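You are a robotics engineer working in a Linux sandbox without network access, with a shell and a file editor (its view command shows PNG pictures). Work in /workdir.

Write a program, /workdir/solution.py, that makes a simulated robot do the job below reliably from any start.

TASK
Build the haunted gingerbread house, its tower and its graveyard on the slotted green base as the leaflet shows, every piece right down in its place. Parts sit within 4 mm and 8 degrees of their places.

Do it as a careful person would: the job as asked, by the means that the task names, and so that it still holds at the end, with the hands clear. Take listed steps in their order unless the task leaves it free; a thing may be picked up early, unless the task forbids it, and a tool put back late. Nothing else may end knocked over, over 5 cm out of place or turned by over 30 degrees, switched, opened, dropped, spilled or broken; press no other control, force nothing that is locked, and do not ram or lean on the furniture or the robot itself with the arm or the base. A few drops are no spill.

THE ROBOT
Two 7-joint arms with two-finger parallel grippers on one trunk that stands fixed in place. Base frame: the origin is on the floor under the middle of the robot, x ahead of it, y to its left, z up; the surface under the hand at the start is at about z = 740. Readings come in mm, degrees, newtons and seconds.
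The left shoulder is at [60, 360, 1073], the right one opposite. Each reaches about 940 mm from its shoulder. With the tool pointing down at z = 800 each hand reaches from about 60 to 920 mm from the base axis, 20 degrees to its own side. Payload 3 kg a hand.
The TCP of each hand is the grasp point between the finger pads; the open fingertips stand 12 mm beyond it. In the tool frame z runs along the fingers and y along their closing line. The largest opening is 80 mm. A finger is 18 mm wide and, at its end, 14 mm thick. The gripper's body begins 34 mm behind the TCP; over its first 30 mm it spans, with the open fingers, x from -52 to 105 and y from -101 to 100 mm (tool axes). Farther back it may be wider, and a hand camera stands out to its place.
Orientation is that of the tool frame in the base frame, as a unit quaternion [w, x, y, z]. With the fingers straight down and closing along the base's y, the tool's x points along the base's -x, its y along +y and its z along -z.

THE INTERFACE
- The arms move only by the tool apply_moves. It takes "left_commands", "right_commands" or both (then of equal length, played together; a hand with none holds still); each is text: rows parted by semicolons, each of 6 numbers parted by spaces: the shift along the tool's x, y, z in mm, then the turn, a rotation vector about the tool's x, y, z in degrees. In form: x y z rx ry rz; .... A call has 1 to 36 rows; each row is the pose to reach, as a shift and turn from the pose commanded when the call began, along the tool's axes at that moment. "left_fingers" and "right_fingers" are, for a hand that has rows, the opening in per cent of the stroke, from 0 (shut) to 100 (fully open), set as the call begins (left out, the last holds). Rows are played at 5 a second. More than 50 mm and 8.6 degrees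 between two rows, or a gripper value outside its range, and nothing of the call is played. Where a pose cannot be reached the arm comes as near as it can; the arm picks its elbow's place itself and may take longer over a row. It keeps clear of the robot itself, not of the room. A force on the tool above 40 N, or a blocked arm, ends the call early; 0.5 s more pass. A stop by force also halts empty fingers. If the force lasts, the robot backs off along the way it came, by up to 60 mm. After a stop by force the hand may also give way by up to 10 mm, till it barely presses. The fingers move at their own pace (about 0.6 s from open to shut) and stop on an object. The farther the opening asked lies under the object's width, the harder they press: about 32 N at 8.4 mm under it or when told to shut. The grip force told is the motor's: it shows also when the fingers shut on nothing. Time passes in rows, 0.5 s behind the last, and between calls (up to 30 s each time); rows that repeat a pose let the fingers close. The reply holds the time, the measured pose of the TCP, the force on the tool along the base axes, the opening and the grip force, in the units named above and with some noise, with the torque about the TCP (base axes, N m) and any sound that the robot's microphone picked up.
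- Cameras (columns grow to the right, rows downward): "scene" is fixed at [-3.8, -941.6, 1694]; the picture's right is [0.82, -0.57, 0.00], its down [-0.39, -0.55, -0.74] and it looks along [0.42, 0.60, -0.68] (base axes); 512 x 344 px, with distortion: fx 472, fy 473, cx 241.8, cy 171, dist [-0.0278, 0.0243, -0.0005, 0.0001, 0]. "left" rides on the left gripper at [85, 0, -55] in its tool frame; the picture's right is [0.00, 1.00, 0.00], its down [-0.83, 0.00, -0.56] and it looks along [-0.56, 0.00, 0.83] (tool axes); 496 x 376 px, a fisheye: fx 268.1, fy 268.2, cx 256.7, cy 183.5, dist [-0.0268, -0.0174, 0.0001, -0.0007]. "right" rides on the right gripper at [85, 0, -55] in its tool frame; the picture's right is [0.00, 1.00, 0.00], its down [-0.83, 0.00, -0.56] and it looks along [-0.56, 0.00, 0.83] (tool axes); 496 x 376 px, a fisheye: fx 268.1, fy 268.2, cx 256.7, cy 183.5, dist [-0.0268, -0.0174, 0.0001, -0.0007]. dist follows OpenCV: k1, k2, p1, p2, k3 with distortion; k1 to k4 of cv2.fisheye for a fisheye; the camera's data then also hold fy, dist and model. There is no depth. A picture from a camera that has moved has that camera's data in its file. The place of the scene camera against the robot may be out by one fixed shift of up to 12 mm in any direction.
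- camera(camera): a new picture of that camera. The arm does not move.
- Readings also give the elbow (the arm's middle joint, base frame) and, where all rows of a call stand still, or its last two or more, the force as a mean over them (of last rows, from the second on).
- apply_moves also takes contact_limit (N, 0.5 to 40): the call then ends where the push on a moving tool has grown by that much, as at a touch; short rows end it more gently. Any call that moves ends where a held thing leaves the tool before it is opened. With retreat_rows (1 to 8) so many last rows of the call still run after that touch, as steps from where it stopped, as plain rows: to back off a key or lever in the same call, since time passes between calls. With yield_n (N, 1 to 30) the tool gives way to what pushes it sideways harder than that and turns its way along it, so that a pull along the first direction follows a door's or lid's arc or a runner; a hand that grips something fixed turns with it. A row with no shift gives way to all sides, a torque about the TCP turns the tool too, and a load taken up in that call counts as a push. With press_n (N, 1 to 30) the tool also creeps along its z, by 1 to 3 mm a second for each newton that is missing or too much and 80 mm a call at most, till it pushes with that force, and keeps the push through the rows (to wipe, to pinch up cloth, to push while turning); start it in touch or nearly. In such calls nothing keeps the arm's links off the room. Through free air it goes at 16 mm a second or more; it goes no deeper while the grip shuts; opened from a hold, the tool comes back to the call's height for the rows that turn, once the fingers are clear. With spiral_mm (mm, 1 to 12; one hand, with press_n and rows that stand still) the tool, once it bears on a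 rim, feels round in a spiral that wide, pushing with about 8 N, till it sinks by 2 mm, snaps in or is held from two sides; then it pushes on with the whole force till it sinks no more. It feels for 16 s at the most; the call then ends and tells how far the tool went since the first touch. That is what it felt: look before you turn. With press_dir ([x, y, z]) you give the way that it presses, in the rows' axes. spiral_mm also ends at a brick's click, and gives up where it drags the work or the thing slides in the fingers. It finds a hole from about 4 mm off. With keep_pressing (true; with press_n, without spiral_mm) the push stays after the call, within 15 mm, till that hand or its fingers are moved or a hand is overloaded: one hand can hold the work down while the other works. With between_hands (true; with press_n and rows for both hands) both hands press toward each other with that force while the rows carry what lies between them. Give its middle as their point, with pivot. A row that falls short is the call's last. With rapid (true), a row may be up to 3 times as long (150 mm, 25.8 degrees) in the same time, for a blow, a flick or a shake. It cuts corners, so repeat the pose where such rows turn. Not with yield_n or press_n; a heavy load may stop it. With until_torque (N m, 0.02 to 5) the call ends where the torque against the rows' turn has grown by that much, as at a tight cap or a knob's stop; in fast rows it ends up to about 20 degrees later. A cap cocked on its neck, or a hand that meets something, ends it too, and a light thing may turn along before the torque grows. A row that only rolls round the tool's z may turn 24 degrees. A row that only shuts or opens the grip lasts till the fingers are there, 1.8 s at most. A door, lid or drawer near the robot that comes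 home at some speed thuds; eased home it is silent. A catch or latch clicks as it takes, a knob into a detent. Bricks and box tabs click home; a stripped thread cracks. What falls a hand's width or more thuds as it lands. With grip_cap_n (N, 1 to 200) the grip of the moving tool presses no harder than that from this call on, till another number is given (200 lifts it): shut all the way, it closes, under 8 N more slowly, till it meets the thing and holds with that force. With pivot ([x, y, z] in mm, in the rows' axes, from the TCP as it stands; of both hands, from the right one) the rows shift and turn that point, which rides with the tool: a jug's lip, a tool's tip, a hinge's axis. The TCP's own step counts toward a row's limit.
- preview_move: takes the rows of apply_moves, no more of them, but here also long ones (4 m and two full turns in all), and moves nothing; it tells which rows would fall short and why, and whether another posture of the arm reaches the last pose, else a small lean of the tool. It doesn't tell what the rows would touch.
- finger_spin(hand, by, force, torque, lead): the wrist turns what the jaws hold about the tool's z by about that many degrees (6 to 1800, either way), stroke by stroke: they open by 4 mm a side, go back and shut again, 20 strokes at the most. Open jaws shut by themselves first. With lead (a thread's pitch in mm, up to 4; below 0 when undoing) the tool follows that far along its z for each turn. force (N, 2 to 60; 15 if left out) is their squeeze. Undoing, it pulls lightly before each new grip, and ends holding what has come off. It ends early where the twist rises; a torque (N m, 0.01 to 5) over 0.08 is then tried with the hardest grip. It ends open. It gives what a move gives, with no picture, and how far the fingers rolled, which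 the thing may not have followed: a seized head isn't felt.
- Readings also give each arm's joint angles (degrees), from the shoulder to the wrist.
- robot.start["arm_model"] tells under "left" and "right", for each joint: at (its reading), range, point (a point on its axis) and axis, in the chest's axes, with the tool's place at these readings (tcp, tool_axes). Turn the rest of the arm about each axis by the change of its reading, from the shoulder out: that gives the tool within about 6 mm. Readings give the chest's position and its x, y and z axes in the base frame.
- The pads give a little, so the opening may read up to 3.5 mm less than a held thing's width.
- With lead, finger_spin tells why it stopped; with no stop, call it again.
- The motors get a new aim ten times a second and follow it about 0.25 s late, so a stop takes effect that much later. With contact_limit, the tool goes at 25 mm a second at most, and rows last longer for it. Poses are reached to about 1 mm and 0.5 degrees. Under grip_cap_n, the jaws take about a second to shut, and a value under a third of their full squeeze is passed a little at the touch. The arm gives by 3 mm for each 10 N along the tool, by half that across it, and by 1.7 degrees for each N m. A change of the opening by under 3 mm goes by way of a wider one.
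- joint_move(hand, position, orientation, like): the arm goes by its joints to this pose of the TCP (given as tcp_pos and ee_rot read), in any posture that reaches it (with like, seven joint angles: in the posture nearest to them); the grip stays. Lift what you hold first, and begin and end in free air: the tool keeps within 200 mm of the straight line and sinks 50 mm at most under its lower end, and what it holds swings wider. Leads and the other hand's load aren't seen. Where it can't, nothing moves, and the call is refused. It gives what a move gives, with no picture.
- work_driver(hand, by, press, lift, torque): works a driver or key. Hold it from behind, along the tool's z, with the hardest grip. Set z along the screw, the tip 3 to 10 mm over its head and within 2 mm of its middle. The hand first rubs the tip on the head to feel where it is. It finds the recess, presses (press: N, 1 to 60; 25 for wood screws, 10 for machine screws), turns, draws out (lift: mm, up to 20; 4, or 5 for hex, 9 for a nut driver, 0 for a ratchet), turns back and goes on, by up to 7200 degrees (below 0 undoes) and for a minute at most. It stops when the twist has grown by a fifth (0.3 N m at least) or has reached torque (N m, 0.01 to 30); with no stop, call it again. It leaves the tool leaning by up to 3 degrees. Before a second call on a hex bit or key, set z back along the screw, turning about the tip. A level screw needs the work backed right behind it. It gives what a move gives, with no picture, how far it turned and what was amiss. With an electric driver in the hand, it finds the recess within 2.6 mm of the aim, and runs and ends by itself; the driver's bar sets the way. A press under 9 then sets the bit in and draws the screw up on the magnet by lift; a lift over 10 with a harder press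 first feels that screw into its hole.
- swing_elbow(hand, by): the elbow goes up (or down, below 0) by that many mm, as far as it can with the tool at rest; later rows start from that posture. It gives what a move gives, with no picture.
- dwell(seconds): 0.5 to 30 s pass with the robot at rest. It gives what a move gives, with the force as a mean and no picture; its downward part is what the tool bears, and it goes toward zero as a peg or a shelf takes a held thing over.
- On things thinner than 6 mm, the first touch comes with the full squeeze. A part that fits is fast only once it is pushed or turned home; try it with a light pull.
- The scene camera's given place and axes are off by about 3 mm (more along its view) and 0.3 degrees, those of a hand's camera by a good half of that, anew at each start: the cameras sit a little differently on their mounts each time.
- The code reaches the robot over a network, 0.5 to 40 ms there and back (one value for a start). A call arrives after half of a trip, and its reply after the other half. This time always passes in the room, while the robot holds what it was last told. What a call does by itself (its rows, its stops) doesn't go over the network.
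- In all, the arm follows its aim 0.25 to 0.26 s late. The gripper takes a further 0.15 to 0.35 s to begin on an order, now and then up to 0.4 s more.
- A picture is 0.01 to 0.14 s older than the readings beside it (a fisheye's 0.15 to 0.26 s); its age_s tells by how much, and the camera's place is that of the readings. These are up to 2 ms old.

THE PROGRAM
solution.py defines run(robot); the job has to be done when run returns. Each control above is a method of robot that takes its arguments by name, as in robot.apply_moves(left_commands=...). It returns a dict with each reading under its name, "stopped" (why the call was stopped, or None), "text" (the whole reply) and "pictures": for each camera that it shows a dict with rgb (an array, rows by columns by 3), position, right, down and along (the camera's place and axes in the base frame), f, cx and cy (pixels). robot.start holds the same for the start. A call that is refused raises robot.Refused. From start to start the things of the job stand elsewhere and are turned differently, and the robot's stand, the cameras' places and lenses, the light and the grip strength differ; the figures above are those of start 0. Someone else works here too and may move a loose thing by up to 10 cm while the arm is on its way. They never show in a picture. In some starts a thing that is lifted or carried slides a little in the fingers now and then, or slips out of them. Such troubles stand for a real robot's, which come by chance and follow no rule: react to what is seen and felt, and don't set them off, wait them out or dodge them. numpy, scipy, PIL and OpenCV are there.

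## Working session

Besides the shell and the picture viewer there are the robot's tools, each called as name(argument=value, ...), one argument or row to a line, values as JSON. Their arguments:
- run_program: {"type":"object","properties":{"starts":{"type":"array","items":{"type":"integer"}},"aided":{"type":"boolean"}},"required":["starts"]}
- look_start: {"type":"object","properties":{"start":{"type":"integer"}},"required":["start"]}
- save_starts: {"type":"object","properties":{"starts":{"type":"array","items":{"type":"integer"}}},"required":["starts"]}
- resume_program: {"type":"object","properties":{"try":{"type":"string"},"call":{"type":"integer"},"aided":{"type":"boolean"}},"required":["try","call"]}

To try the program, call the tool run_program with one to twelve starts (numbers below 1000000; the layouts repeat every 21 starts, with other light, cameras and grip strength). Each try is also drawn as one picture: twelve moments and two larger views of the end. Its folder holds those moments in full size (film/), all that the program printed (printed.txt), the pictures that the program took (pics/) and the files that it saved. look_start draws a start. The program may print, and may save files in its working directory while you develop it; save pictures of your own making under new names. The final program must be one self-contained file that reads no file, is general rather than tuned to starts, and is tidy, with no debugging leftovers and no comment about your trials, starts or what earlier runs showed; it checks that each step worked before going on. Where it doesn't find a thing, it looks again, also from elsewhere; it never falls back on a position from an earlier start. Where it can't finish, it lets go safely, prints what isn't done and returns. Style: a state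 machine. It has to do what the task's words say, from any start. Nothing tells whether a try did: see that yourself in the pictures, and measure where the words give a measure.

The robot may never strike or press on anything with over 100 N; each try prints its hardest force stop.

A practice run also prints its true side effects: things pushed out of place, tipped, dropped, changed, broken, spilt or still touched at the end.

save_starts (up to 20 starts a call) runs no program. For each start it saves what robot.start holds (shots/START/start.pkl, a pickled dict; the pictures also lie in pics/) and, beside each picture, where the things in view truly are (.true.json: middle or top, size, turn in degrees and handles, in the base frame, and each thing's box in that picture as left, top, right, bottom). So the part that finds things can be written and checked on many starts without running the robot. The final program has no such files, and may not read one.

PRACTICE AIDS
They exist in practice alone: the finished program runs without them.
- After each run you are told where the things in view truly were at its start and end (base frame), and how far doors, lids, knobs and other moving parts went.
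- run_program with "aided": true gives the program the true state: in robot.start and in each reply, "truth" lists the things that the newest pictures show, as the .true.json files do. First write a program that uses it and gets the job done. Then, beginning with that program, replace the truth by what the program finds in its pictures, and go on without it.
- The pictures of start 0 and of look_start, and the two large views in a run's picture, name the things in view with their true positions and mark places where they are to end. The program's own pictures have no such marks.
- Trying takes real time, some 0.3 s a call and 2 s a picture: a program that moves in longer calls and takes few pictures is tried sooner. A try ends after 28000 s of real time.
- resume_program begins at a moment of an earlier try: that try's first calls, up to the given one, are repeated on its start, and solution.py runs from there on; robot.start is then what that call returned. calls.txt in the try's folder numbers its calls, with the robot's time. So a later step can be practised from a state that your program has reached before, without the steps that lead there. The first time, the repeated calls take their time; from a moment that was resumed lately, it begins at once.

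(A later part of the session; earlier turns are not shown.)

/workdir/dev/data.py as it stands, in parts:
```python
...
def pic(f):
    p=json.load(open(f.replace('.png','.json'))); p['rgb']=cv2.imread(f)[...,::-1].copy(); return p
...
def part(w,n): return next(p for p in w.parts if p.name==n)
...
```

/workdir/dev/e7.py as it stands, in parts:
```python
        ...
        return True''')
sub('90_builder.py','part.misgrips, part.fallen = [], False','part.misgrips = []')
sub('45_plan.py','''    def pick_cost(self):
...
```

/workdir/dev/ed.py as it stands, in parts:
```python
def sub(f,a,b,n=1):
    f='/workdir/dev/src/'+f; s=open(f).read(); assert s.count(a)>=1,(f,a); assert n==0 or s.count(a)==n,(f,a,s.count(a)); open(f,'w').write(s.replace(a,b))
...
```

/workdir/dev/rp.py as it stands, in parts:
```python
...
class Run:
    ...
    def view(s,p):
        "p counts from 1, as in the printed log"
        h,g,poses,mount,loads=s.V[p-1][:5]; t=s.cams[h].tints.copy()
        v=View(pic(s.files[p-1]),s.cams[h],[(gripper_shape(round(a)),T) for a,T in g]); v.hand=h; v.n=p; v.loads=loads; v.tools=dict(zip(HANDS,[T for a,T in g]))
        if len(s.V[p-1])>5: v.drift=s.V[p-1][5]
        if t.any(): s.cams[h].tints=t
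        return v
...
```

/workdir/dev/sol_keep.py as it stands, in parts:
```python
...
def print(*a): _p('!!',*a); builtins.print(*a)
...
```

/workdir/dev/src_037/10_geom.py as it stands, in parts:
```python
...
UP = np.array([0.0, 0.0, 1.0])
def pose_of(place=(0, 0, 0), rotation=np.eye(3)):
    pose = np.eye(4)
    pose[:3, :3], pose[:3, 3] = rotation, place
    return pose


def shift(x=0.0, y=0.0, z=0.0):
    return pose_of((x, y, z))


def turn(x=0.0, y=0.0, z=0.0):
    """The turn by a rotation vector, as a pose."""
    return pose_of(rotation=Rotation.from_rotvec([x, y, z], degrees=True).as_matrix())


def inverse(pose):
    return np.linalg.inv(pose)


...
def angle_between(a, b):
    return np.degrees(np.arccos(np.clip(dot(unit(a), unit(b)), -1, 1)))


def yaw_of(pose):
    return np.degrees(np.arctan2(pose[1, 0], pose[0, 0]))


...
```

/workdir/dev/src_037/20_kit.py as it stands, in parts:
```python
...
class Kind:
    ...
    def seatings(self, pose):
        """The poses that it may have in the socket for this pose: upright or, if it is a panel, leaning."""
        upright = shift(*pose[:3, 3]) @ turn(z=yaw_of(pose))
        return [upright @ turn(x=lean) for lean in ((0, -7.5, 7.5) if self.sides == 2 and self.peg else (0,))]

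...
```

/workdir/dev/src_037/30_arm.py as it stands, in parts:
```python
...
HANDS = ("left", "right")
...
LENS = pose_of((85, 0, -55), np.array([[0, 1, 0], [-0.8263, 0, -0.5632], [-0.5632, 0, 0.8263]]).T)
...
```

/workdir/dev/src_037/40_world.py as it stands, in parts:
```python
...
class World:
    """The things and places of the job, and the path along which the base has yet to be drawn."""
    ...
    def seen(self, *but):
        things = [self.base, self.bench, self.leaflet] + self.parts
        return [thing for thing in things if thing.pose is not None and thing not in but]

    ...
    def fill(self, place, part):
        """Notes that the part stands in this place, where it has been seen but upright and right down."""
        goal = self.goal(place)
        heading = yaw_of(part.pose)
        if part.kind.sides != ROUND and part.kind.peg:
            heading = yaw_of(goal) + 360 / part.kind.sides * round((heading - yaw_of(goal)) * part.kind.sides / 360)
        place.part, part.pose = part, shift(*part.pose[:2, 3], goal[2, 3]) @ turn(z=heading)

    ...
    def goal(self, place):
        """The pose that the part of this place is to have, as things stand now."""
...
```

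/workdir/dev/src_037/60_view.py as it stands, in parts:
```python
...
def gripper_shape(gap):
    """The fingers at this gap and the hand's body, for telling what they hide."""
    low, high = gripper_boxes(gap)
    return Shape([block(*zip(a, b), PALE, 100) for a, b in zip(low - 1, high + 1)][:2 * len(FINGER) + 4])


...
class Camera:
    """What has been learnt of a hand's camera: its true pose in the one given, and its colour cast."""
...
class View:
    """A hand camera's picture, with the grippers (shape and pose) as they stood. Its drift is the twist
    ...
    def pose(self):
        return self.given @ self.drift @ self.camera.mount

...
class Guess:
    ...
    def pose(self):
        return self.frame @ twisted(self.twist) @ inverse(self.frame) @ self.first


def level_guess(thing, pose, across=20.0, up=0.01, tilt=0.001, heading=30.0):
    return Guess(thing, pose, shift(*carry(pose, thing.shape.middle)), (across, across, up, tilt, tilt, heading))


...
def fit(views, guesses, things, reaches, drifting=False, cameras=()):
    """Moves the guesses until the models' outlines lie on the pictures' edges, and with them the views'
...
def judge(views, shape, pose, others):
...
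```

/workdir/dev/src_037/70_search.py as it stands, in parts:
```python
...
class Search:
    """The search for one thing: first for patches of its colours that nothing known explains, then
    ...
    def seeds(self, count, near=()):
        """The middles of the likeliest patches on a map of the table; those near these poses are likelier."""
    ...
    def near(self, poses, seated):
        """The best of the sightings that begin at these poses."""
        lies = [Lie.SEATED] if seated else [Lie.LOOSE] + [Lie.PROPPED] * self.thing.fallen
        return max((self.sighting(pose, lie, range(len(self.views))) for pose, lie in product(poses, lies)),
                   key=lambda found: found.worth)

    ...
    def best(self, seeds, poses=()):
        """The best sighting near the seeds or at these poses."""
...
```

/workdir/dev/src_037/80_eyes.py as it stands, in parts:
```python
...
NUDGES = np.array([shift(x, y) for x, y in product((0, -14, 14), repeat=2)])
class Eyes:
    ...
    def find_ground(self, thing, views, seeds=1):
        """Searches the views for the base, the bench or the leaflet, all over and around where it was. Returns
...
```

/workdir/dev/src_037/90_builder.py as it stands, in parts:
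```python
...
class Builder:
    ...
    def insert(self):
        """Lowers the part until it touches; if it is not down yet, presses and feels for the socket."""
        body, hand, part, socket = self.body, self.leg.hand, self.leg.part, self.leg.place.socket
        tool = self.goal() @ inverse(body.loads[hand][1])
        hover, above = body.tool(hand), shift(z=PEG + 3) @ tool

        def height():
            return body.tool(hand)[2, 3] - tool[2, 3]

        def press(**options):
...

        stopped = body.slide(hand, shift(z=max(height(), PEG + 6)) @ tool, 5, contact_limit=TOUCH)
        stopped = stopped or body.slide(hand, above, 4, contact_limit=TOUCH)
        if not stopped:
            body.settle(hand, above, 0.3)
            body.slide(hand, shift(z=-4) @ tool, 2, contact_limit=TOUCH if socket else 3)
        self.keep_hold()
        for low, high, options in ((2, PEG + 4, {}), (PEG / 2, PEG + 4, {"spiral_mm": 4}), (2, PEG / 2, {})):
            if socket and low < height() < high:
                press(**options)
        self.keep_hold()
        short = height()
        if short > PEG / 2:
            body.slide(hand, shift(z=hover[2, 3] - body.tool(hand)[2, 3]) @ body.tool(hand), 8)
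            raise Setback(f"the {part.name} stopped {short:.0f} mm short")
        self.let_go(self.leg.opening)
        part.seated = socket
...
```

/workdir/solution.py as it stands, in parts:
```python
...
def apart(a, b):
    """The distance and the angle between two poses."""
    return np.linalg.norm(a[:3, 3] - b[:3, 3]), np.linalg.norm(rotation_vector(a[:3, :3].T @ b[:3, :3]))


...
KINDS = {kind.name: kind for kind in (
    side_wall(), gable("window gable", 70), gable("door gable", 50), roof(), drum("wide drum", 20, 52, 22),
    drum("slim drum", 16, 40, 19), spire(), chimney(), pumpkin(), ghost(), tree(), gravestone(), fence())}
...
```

View /workdir/dev/b.png

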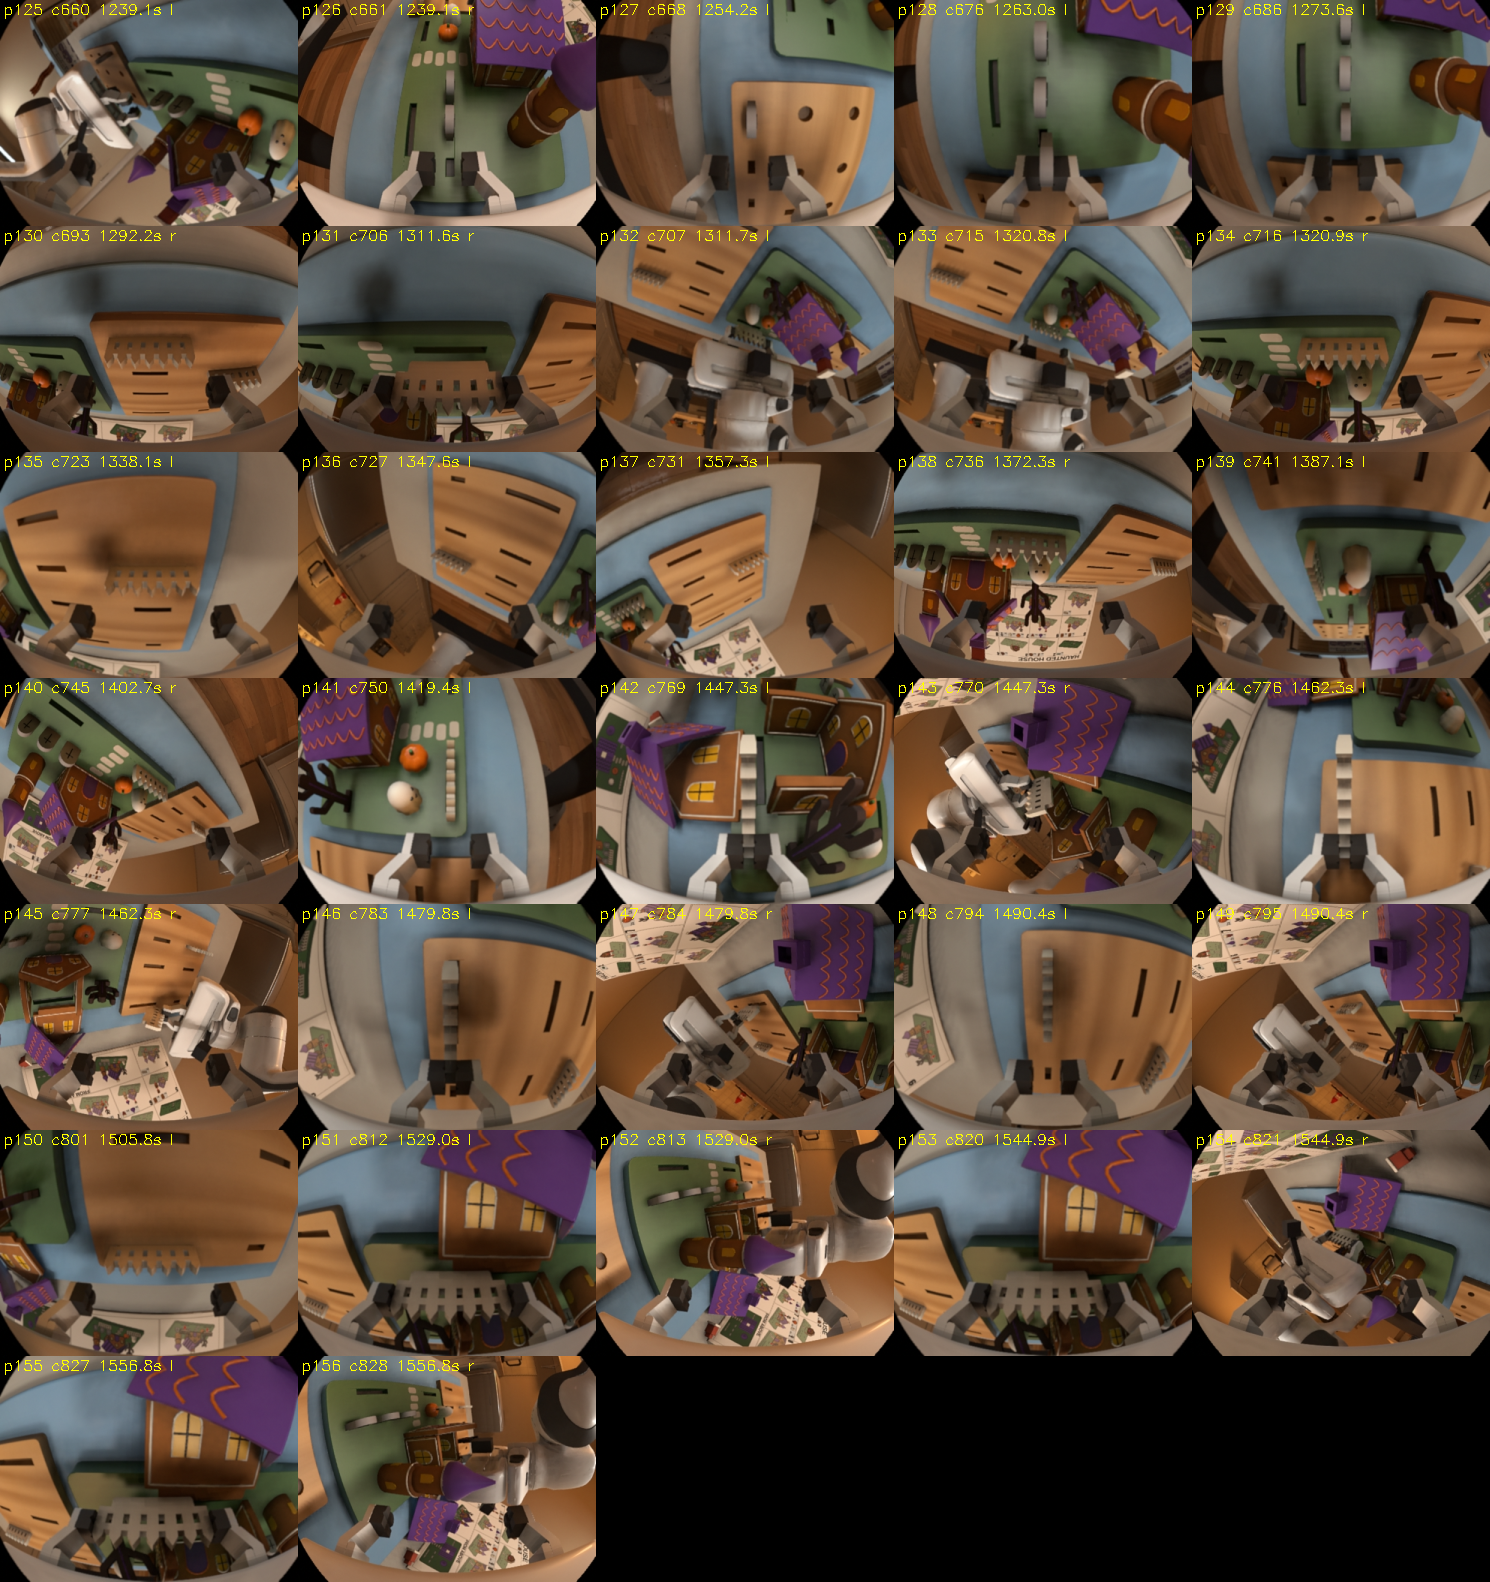

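View /workdir/dev/a.png

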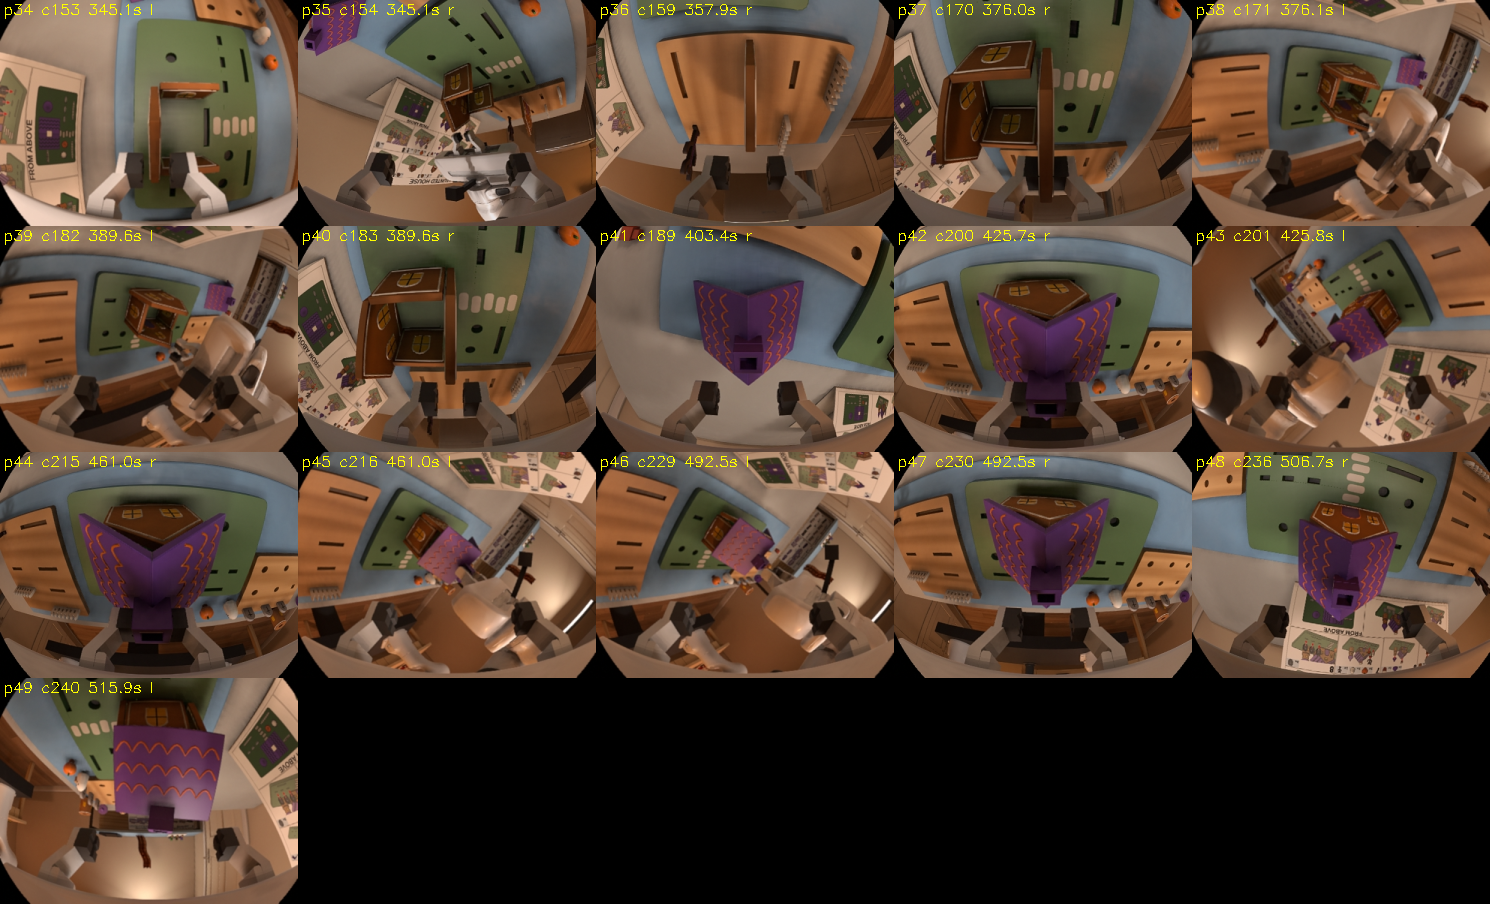

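```bash
cd /workdir/dev; sed -n 88,253p src/80_eyes.py; grep -n "class Place" -A48 src/20_kit.py; grep -n "def seatings" -A10 src/20_kit.py; cat rp.py | head -40
```

```text
        if outlooks[hand][1] is None:
            return None
        try:
            self.body.travel(hand, outlooks[hand][1], STROKE if self.body.gap(hand) < STROKE - 5 else None)
        except Setback as setback:
            print(f"looking: {setback}")
            return None
        return hand

    def look_closely(self, thing, views=(), **options):
        """A close view of the thing, if one can be had, from a side that these views do not show it from."""
        taken = [unit(thing.middle - view.eye) for view in views]
        hand = self.move_to_see(HANDS, thing, taken, **options)
        return self.look(hand) if hand else []

    def find_ground(self, thing, views, seeds=1):
        """Searches the views for the base, the bench or the leaflet, all over and around where it was. Returns
        whether it was found."""
        search = Search(views, self.world, thing)
        found = search.best(search.seeds(seeds), [] if thing.pose is None else NUDGES @ thing.pose)
        if found is None or found.worth < CLEAR:
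            return False
        if thing.pose is None or thing is self.world.leaflet:
            thing.pose = found.pose
        else:
            self.world.put_ground(thing, found.pose)
        return True

    def shows(self, ground, views):
        verdict = judge(views, ground.shape, ground.pose, self.world.seen(ground))
        return verdict.edges > 0.55 or verdict.seen < 150

    def follow_ground(self, ground, views):
        """Fits new views to the base or the bench alone, searching for it if it has moved. Returns whether
        they show it."""
        self.align(views, [ground], (2, 1.5))
        if not self.shows(ground, views) and self.find_ground(ground, views):
            self.align(views, [ground], (4.5, 3, 2, 1.5), 3, 1)
        return self.shows(ground, views)

    def calibrate(self, views):
        """Fits the base, the bench, the cameras' mounts and the views' drifts together."""
        world = self.world
        guesses = [level_guess(ground, ground.pose) for ground in (world.base, world.bench)]
        fit(views, guesses, world.seen(), (6, 4, 3, 2, 1.5), True, list(self.cameras.values()))
        for guess in guesses:
            world.put_ground(guess.thing, guess.pose)
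        self.calibrated = True

    def first_sight(self):
        """Finds the base and the bench roughly, from where the hands are or else from above the table."""
        world, body = self.world, self.body
        views = self.look(*HANDS)
        for ahead, aside in ((0, 0), (150, 100), (150, -150)):
            if all(thing.pose is not None or self.find_ground(thing, views) for thing in (world.base, world.bench)):
                return
            for hand, arm in body.arms.items():
                above = shift(430 + ahead, (1 + aside / 360) * arm.shoulder[1] / 1.5, 1120) @ DOWN
                body.travel(hand, arm.solve(above[None])[0][0])
                views += self.look(hand)
        raise Setback("the base or its mat is not to be seen")

    def survey_views(self, aside):
        """Views of the whole bench, from stops that are moved aside by so much."""
        views = []
        for hand, side in zip(HANDS, (-1, 1)):
            stops = [shift(side * (x + aside), y - abs(aside), z) @ turn(z=90 + side * heading)
                     for x, y, z, heading in SURVEY_STOPS]
            postures, strains = self.body.arms[hand].solve(self.world.bench.pose @ np.array(stops) @ DOWN)
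            for joints in postures[np.isfinite(strains)]:
                self.body.travel(hand, joints, STROKE if self.body.gap(hand) < STROKE - 5 else None)
                views += self.look(hand)
            self.body.park(hand)
        return views

    def take(self, part, found):
        """Notes a sighting. The heading that marks gave before stays, unless this sighting shows them as well."""
        part.pose, part.seated, part.doubt = found.pose, found.lie is Lie.SEATED, int(found.lie is not Lie.SEATED)
        if found.faced >= min(part.faced, WELL_FACED):
            part.pose, part.faced = found.pose @ found.spin, found.faced

    def confirm(self, part, views, at_least=0):
        """Fits the part to the views near where it was. Returns whether they show it there, or else less of its
        outline than they would have to at least (pixels) for that to be told."""
        poses = part.kind.seatings(part.pose) if part.seated else [part.pose]
        found = Search(views, self.world, part).near(poses, part.seated)
        if found.worth > LIKELY:
            self.take(part, found)
        return found.worth > LIKELY or found.verdict.seen < at_least

    def search(self, part, views, seeds=None, least=LIKELY):
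        """Searches the views for the part, all over or near the seeds, and where it was. Returns whether it
        was found."""
        last = [] if part.pose is None else [part.pose]
        part.pose, part.seated, part.faced = None, False, 0.0
        search = Search(views, self.world, part)
        seeds = search.seeds(5 if part.name == "ghost" or part.fallen else 3, last) if seeds is None else seeds
        found = search.best(seeds, last)
        if found is not None and found.worth > least:
            self.take(part, found)
        return part.pose is not None

    def make_sure(self, part, views):
        """Takes close views of a part that a search has found, until they agree with the search."""
        close = []
        for _ in range(4):
            before = part.pose
            close += self.look_closely(part, close)
            if not self.search(part, views + close, None if part.name == "ghost" else [part.middle]):
                if not self.search(part, views + close):
                    return
            same = np.linalg.norm(carry(before, part.shape.middle) - part.middle) < 6
            if same and angle_between(before[:3, 2], part.pose[:3, 2]) < 12:
                break
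        self.find_face(part, close)

    def find_face(self, part, views):
        """Looks at a part that has one face from where that face may be, until it is seen well."""
        views = list(views)
        for _ in range(4):
            if part.kind.faces > 1 or part.faced > WELL_FACED:
                return
            close = self.look_closely(part, views[-1:] * (not part.faced), spots=part.kind.marks)
            views, part.faced = views + close, 0.0
            if not close or not self.confirm(part, views):
                return

    def survey(self, aside):
        """Looks the whole bench over and finds the parts that are not in their places yet."""
        world = self.world
        if world.bench.pose is None or world.base.pose is None:
            self.first_sight()
        views = self.survey_views(aside)
        if not (self.find_ground(world.base, views) and self.find_ground(world.bench, views)):
            raise Setback("the base or its mat is not to be seen")
        self.calibrate(views)
        self.find_ground(world.leaflet, views, 3)
        spare = sorted(world.spare_parts(), key=lambda part: SEARCH_ORDER.index(part.name))
        for part in spare:
            racks = [socket for socket in world.sockets(part) if socket.on == "bench" and socket.kind == part.name]
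            if part.pose is None and part.kind.sides == 2 and racks:
                part.pose, part.seated = world.goal(racks[0]), True
        doubted = [part for part in spare if part.pose is None
                   or not (self.confirm(part, views) or (part.seated and self.confirm(part, self.look_closely(part))))]
        for part in doubted:
            part.pose = None
        found = [part for part in doubted if self.search(part, views)]
        hinted = [part for part in doubted if part.pose is None and self.search(part, views, least=HINT)]
        for part in hinted + found:
            self.make_sure(part, views)
        for part in doubted:
            part.fallen |= part.pose is None

    def find_again(self, part):
        """Looks for a part around where it was last known to be. Returns whether it was found."""
        views = []
        for _ in range(2):
            views += self.look_closely(part, views, distances=(300,))
        last = part.pose
        for ground in (self.world.bench, self.world.base):
            if not self.shows(ground, views):
                self.follow_ground(ground, views)
        if views and self.search(part, views):
            self.make_sure(part, views)
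        return part.pose is not None and part.pose is not last

174:class Place:
175-    """Where a part may be put: its pose on the base, on the bench or on the part named. The leaflet's
176-    places have the number of their step and, once it is there, their part. Where there is no
177-    socket, the part just lies."""
178-    step: int
179-    kind: str
180-    pose: np.ndarray
181-    on: str = "base"
182-    socket: bool = True
183-    part: object = None
184-
185-    def rests_on(self, other):
186-        return self.on == other.kind or (self.kind == "roof" and other.step < self.step)
187-
188-
189-def leaflet_places():
190-    return [Place(2, "side wall", shift(16.5, 30) @ turn(z=90)), Place(2, "side wall", shift(-66.5, 30) @ turn(z=90)),
191-            Place(2, "window gable", shift(-25, 65)), Place(3, "door gable", shift(-25, -5)),
192-            Place(4, "roof", shift(-25, 30, 53.2)),
193-            Place(5, "wide drum", shift(72, 42)), Place(5, "slim drum", shift(z=52), "wide drum"),
194-            Place(6, "spire", shift(z=40), "slim drum"), Place(6, "chimney", shift(z=72.6), "roof"),
195-            Place(7, "pumpkin", shift(-66, -40)), Place(7, "ghost", shift(-108, -34)),
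196-            Place(7, "tree", shift(-110, 40)),
197-            Place(8, "gravestone", shift(32, -36)), Place(8, "gravestone", shift(70, -36)),
198-            Place(8, "gravestone", shift(108, -36)),
199-            Place(9, "fence", shift(-90, -76)), Place(9, "fence", shift(70, -76))]
200-
201-
202-def base_shape():
203-    """The green base, with its origin in the middle of its top."""
204-    slots = [(-25, 65, 70, PANEL), (-25, -5, 50, PANEL), (-66.5, 30, PANEL, 40), (16.5, 30, PANEL, 40),
205-             (-110, 40, 22, PANEL), (32, -36, 16, PANEL), (70, -36, 16, PANEL), (108, -36, 16, PANEL),
206-             (-90, -76, 56, PANEL), (70, -76, 56, PANEL)]
207-    rims = [rim(rectangle(w + PLAY, d + PLAY), (x, y, 0), GREEN) for x, y, w, d in slots]
208-    rims += [rim(circle(7.7, 12), (x, y, 0), GREEN) for x, y in ((72, 42), (-108, -34), (-66, -40))]
209-    rims += [rim(rectangle(23.1, 10.6), (-25 + 2 * (-1) ** n, -20 - 15 * n, 0.6), GREEN) for n in range(5)]
210-    return Shape([slab((-142, 142), (-92, 92), (-16, 0), 8, GREEN)], rims)
211-
212-
213-# The bench is the mat with its two racks; its origin is the mat's middle, level with the racks' tops.
214-RACK_SLOTS = [("window gable", -215, 100), ("tree", -320, 100), ("door gable", -215, 10), ("side wall", -320, 10),
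215-              ("side wall", -215, -45), ("fence", -320, -45), ("fence", -215, -100),
216-              ("gravestone", 195, -112), ("gravestone", 253, -112), ("gravestone", 311, -112)]
217-RACK_HOLES = [("wide drum", 195, 0), ("slim drum", 265, 0), ("spire", 335, 0),
218-              ("pumpkin", 195, -60), ("ghost", 265, -60), ("chimney", 335, -60)]
219-
220-
221-def bench_shape():
222-    slabs = [slab((-387, 387), (-162, 162), (-24.5, -12.5), 5, BLUE),
32:    def seatings(self, pose):
33-        """The poses that it may have in the socket for this pose: upright or, if it is a panel, leaning."""
34-        upright = shift(*pose[:3, 3]) @ turn(z=yaw_of(pose))
35-        return [upright @ turn(x=lean) for lean in ((0, -7.5, 7.5) if self.sides == 2 and self.peg else (0,))]
36-
37-    def fits(self, peg):
38-        """Whether it can stand, on its shoulders, in the slot or hole that is made for this tab or peg."""
39-        if all(isinstance(length, (int, float)) for length in (peg, self.peg)):
40-            return self.peg <= peg < np.ptp(self.shape.corners[self.shape.corners[:, 2] < 1, 0])
41-        return peg is not None and peg == self.peg
42-
from data import *
class Run:
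    def __init__(s,n):
        s.d=sorted(glob.glob(f'/workdir/runs/*_start{n}' if isinstance(n,int) else f'/workdir/runs/{n}'))[-1]
        s.L,s.V=pickle.load(open(s.d+'/log.pkl','rb'))
        s.files=[f for f in sorted(glob.glob(s.d+'/pics/*.png'),key=lambda f:int(f.split('/')[-1].split('_')[0])) if '/000_' not in f]
        s.cams={h:Camera() for h in HANDS}
        for l in s.L:
            if l[5]:
                for h in HANDS: s.cams[h].mount,s.cams[h].tints=l[5][h][:2]
                break
    def view(s,p):
        "p counts from 1, as in the printed log"
        h,g,poses,mount,loads=s.V[p-1][:5]; t=s.cams[h].tints.copy()
        v=View(pic(s.files[p-1]),s.cams[h],[(gripper_shape(round(a)),T) for a,T in g]); v.hand=h; v.n=p; v.loads=loads; v.tools=dict(zip(HANDS,[T for a,T in g]))
        if len(s.V[p-1])>5: v.drift=s.V[p-1][5]
        if t.any(): s.cams[h].tints=t
        return v
    def world(s,p,after=True):
        "the world after the state that took picture p, or as it was when p was taken"
        w=World(); l=next(l for l in s.L if l[2]>=p) if after else [l for l in s.L if l[2]<p][-1]
        T=[w.base,w.bench,w.leaflet]+w.parts
        for t,x in zip(T,l[3]): t.pose,t.seated,t.faced,t.doubt=x
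        if not after:
            for t,x in zip(T,s.V[p-1][2]): t.pose=x
            for h,(i,it) in s.V[p-1][4].items(): w.parts[i].pose=s.V[p-1][1][HANDS.index(h)][1]@it
        for pl,i in zip(w.places,l[4]): pl.part=None if i is None else w.parts[i]
        return w
    def show(s,ps,name=None,k=1,cols=3,m=1.5,after=True,n=330):
        ims=[]
        for p in ps:
            v=s.view(p); w=s.world(p,after)
            if name:
                c=[q for q in w.seen() if q.name==name]; t=min(c,key=lambda q:min(np.linalg.norm(q.middle-T[:3,3]) for T in v.tools.values()))
                cc=v.pixels(t.middle); r=t.shape.radius*v.scale(t.middle)*m
                ims.append(text(cv2.resize(overlay(v,w.seen(),n/2/r,(cc[0]-r,cc[1]-r,cc[0]+r,cc[1]+r)),(n,n)),f'{p} {v.hand}'))
            else: ims.append(text(overlay(v,w.seen(),k),f'{p} {v.hand}'))
        grid(ims,cols)
if __name__=='__main__':
    a=sys.argv; R=Run(int(a[1]) if a[1].isdigit() else a[1]); ps=list(map(int,a[2].split(',')))
```

```bash
cd /workdir/dev; export OMP_NUM_THREADS=1; cat > raw.py <<'EOF'
from rp import *
np.set_printoptions(precision=1,suppress=True,linewidth=200)
class Raw:
    def __init__(s,d):
        s.files=[f for f in sorted(glob.glob('/workdir/runs/'+d+'/pics/*.png'),key=lambda f:int(f.split('/')[-1].split('_')[0])) if '/000_' not in f]
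        s.cams={h:Camera() for h in HANDS}
    def T(s,p):
        q=pic(s.files[p-1]); return pose_of(q['position'],np.array([q['right'],q['down'],q['along']]).T)@inverse(LENS)
    def V(s,p,gap=80,other=None):
        f=s.files[p-1]; h=f.split('_')[-1][:-4]
        return View(pic(f),s.cams[h],[(gripper_shape(gap),s.T(p))]+([(gripper_shape(other[1]),s.T(other[0]))] if other else []))
    def world(s,bench,base,yaw,n):
        w=World(); w.bench.pose=shift(*bench,764.5)@turn(z=-90); w.base.pose=shift(*base,768)@turn(z=yaw)
        sv=[s.V(p) for p in range(3,11)]
        fit(sv,[g:=level_guess(w.base,w.base.pose),g2:=level_guess(w.bench,w.bench.pose)],w.seen(),(6,4,3,2,1.5),True,list(s.cams.values())); w.base.pose,w.bench.pose=g.pose,g2.pose
        for pl,t in list(zip(w.places,w.parts))[:n]: t.pose=w.goal(pl); t.seated=True; w.fill(pl,t)
        return w
EOF
cat > q9.py <<'EOF'
from raw import *
R=Raw('037_start329'); w=R.world((630,58),(630,58),-90,16); print(w.base.pose[:3,3],w.bench.pose[:3,3])
t=w.parts[16]; t.pose=w.goal(w.racks[5]); t.seated=True
for ps in ((135,),(136,137)):
    v=[R.V(p) for p in ps]; f=Search(v,w,t).near(t.kind.seatings(t.pose),True); print('fence',ps,f.worth,f.verdict)
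v=[R.V(136),R.V(137)]
for g in (w.bench,w.base):
    print(g.name,judge(v,g.shape,g.pose,w.seen(g)))
s=Search(v,w,w.base); f=s.best(s.seeds(1),NUDGES@w.base.pose); print(f.worth,f.verdict,f.pose[:3,3],yaw_of(f.pose))
EOF
cat > q10.py <<'EOF'
from raw import *
R=Raw('037_start333'); w=R.world((680,-92),(721,-103),-91,4)
def rep(tag,v):
    for t in w.parts[:4]:
        f=Search(v,w,t).near(t.kind.seatings(w.goal(w.places[w.parts.index(t)])),True)
        print(tag,t.name,round(f.worth,2),round(f.verdict.seen),f.pose[:3,3]-w.goal(w.places[w.parts.index(t)])[:3,3],np.degrees(f.pose[:2,2]))
rep('34',[R.V(34,20,(35,80)),R.V(35,80,(34,20))])
rep('39',[R.V(39,80,(40,20)),R.V(40,20,(39,80))])
r=w.parts[4]
for a,b in ((42,43),(44,45),(47,46)):
    v=[R.V(a,20,(b,80)),R.V(b,80,(a,20))]
    r.pose=None
    f=Search(v,w,r).near([shift(z=z)@w.goal(w.places[4]) for z in ((0,5) if a==47 else (18,22,26,36))],True); r.pose=f.pose
    print('roof',f.worth,f.pose[:3,3]-w.goal(w.places[4])[:3,3]); rep(str(a),v)
EOF
(timeout 100 python q9.py > q9.txt 2>&1 &) ; timeout 100 python q10.py; sleep 3; cat q9.txt; grep -n "^NUDGES\|^CLEAR\|LIKELY =\|LIKELY,.*=" src/*.py
```

```text
34 side wall 0.73 791 [ 1.2 -0.5  1. ] [ 0.2 -0.8]
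34 side wall 0.76 286 [ 0.7 -0.4  0. ] [ 0.1 -0.2]
34 window gable 0.74 916 [0.5 0.7 0. ] [-0.2  0.3]
34 door gable 0.06 954 [-0.1  0.   0. ] [-0.1  0. ]
39 side wall 0.87 755 [3.  1.4 0.1] [0.6 0.1]
39 side wall 0.87 792 [2.3 0.6 0.9] [0.2 0.2]
39 window gable 0.52 1021 [-0.6  0.6  0.3] [0.7 0.3]
39 door gable 0.87 1160 [0.8 0.6 0.1] [1.  0.3]
roof 1.0270369490253874 [ 3.1  1.3 22.1]
42 side wall 0.02 2 [-0. -0.  0.] [0.2 7.5]
42 side wall 0.9 187 [ 0.2 -0.2  0. ] [0.1 0.2]
42 window gable 0.52 515 [0.4 0.3 0. ] [-0.4  0.1]
42 door gable 0.62 243 [-0.1  0.  -0. ] [0.4 0. ]
roof 0.6289839809531564 [ 2.5  1.9 25.9]
44 side wall 0.06 8 [ 0. -0. -0.] [-0.2 -7.5]
44 side wall 0.79 244 [ 1.3 -0.3 -0.1] [0.3 0.1]
44 window gable 0.66 665 [ 0.9 -0.  -0. ] [-1.  -0.3]
44 door gable 0.51 87 [ 1.1 -0.6 -0. ] [ 0.6 -0.1]
roof 0.4396420967663817 [ 1.6  2.6 -0.2]
47 side wall 0.33 81 [-0.  -0.4 -0. ] [-0.2 -8.1]
47 side wall 0.65 105 [ 1.5 -0.6 -0.1] [ 0.2 -7.8]
47 window gable 0.66 630 [ 1.   0.3 -0.1] [ 7.1 -0.2]
47 door gable 0.19 39 [ 0.5 -0.2 -0.1] [ 7.7 -0.2]
[629.5  58.5 768. ] [629.4  57.9 764.5]
fence (135,) 0.41683625363611965 Verdict(edges=np.float64(0.5073197226234367), around=np.float64(0.0), seen=np.float64(394.74898189730646))
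fence (136, 137) 0.7484054308526293 Verdict(edges=np.float64(0.7188604760413766), around=np.float64(0.0), seen=np.float64(309.79882450628986))
bench Verdict(edges=np.float64(0.4743812436311601), around=np.float64(0.0), seen=np.float64(1797.1606269077652))
base Verdict(edges=np.float64(0.3378905964535331), around=np.float64(0.01079563457193913), seen=np.float64(445.72187991089874))
0.9051913168728112 Verdict(edges=np.float64(0.6610172462392655), around=np.float64(0.012632537147565678), seen=np.float64(382.13628616451916)) [627.8  54.2 768. ] -89.89201552705426
src/70_search.py:9:HINT, CLEAR, LIKELY, SURE = 0.28, 0.35, 0.45, 0.75
src/80_eyes.py:13:NUDGES = np.array([shift(x, y) for x, y in product((0, -14, 14), repeat=2)])
```

```bash
cd /workdir/dev; export OMP_NUM_THREADS=1; for f in ../runs/0[23]*/dbg.txt; do awk -v f=$f '/ plan /{cur=$0; r=($0~/plan roof/)} r&&/spiral|press|short/{print f, $0}' $f; done | cut -c1-170 | head -20; grep -n "calibrated" src/*.py; grep -n "^def apart" -A5 src/10_geom.py; awk '$2>425 && $2<493' ../runs/037_start333/calls.txt | tr '\n' ';'
cat > q11.py <<'EOF'
from rp import *
import sys
for run in sorted(glob.glob('/workdir/runs/03[012]_start*'))[int(sys.argv[1])::2][:7]:
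    try: R=Run(run.split('/')[-1])
    except Exception: continue
    prev=0
    for l in R.L:
        ps=list(range(prev+1,l[2]+1)); prev=l[2]
        if l[0]=='check' and l[4][4] is not None and ps:
            w=R.world(ps[-1]); v=[R.view(p) for p in ps[:2]]; out=[]
            for pl in w.places[:4]:
                t=pl.part; f=Search(v,w,t).near(t.kind.seatings(t.pose),True); out.append((round(float(f.worth),2),round(f.verdict.seen),round(float(angle_between(f.pose[:3,2],UP)))))
            print(run[-8:],out,flush=True); break
EOF
(timeout 50 python q11.py 0 > q9.txt 2>&1 &) ; timeout 50 python q11.py 1; sleep 1; cat q9.txt
```

```text
src/80_eyes.py:21:        self.cameras, self.calibrated = {hand: Camera() for hand in HANDS}, False
src/80_eyes.py:34:        if self.calibrated:
src/80_eyes.py:135:        self.calibrated = True
74:def apart(a, b):
75-    """The distance and the angle between two poses."""
76-    return np.linalg.norm(a[:3, 3] - b[:3, 3]), np.linalg.norm(rotation_vector(a[:3, :3].T @ b[:3, :3]))
77-
78-
79-def is_near(a, b, distance, angle):
199 425.7 s dwell;200 425.7 s camera;201 425.8 s camera;202 427.2 s apply_moves;203 428.3 s apply_moves;204 429.0 s apply_moves;205 429.8 s apply_moves;206 430.5 s apply_moves;207 431.9 s apply_moves;208 433.6 s apply_moves;209 450.4 s apply_moves;210 451.5 s apply_moves;211 452.5 s dwell;212 453.4 s apply_moves;213 460.0 s apply_moves;214 461.0 s dwell;215 461.0 s camera;216 461.0 s camera;217 462.4 s apply_moves;218 463.7 s apply_moves;219 464.4 s apply_moves;220 465.1 s apply_moves;221 465.9 s apply_moves;222 467.4 s apply_moves;223 469.1 s apply_moves;224 485.9 s apply_moves;225 487.6 s apply_moves;226 489.9 s apply_moves;227 491.4 s apply_moves;228 492.5 s dwell;229 492.5 s camera;230 492.5 s camera;start211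 [(0.0, 0, 0), (0.79, 113, 0), (0.46, 244, 1), (0.51, 176, 0)]
start215 [(0.0, 0, 0), (0.75, 123, 0), (0.42, 48, 0), (0.58, 172, 0)]
start217 [(0.0, 0, 0), (0.76, 114, 0), (0.17, 163, 0), (0.88, 264, 0)]
start226 [(0.78, 144, 0), (0.71, 93, 0), (0.53, 49, 0), (0.57, 100, 0)]
start229 [(0.0, 0, 0), (0.0, 0, 0), (0.0, 0, 0), (0.0, 0, 0)]
start240 [(0.0, 0, 0), (0.62, 97, 8), (0.42, 51, 0), (0.99, 320, 1)]
start242 [(0.0, 0, 0), (0.76, 123, 0), (0.49, 234, 0), (0.49, 176, 1)]
start210 [(0.0, 0, 0), (0.8, 117, 0), (0.34, 234, 0), (0.48, 205, 1)]
start212 [(0.0, 0, 0), (0.77, 114, 0), (0.36, 232, 0), (0.51, 173, 0)]
start216 [(0.0, 0, 0), (0.78, 113, 0), (0.21, 179, 0), (0.67, 175, 0)]
start219 [(0.0, 0, 0), (0.7, 109, 8), (0.41, 49, 0), (0.33, 52, 0)]
start229 [(0.03, 3, 8), (0.74, 114, 0), (0.35, 58, 0), (0.45, 181, 0)]
start234 [(0.0, 0, 0), (0.74, 117, 7), (0.46, 49, 0), (0.46, 51, 0)]
start241 [(0.0, 0, 0), (0.75, 120, 0), (0.21, 166, 0), (0.89, 262, 0)]
```

```bash
cd /workdir/dev; export OMP_NUM_THREADS=1; cat > e9.py <<'EOF'
from ed import *
sub('80_eyes.py','''        """Searches the views for the base, the bench or the leaflet, all over and around where it was. Returns
        whether it was found."""
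        search = Search(views, self.world, thing)
        found = search.best(search.seeds(seeds), [] if thing.pose is None else NUDGES @ thing.pose)
''','''        """Searches the views for the base, the bench or the leaflet, all over and around where it was. Its outline
        is the same after half a turn, so once surveyed it keeps its way round. Returns whether it was found."""
        search, nudged = Search(views, self.world, thing), [] if thing.pose is None else list(NUDGES @ thing.pose)
        found = search.best(search.seeds(seeds), nudged)
        if found and nudged and self.calibrated and apart(found.pose, thing.pose)[1] > 60:
            turned = found.pose @ turn(z=180)
            found = search.best([], nudged + [turned] * bool(apart(turned, thing.pose)[1] < 60))
''')
sub('90_builder.py','''        """Lowers the part until it touches; if it is not down yet, presses and feels for the socket."""''',
'''        """Lowers the part until it touches; if its tab or peg is not down yet, presses and feels for the socket.
        The roof has neither, and pressing it would spread the walls."""''')
sub('90_builder.py','if socket and low < height() < high:','if socket and part.kind.peg and low < height() < high:')
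EOF
python e9.py; python build.py final; awk 'length>120' ../solution.py | wc -l; cat > q12.py <<'EOF'
from raw import *
print({n:k.peg for n,k in KINDS.items()})
R=Raw('037_start329'); w=R.world((630,58),(630,58),-90,16)
e=object.__new__(Eyes); e.world=w; e.calibrated=True
v=[R.V(136),R.V(137)]
_best=Search.best
def best(s,seeds,poses=()):
    f=_best(s,seeds,poses)
    if len(seeds): f.pose=f.pose@turn(z=180)
    return f
Search.best=best
for g in (w.base,w.bench): print(e.find_ground(g,v),g.pose[:3,3],yaw_of(g.pose))
Search.best=_best
print(e.find_ground(w.leaflet,[R.V(p) for p in range(3,7)],1),w.leaflet.pose is not None)
EOF
timeout 80 python q12.py; rm -rf src_038; cp -r src src_038; cd ..; python -c "import solution"
```

```text
0
{'side wall': 40, 'window gable': 70, 'door gable': 50, 'roof': None, 'wide drum': 'round', 'slim drum': 'round', 'spire': 'round', 'chimney': 'square', 'pumpkin': 'round', 'ghost': 'round', 'tree': 21.5, 'gravestone': 16, 'fence': 56}
False [629.5  58.5 768. ] -89.9809575630626
False [629.4  57.9 764.5] -89.98676495728431
True True
```

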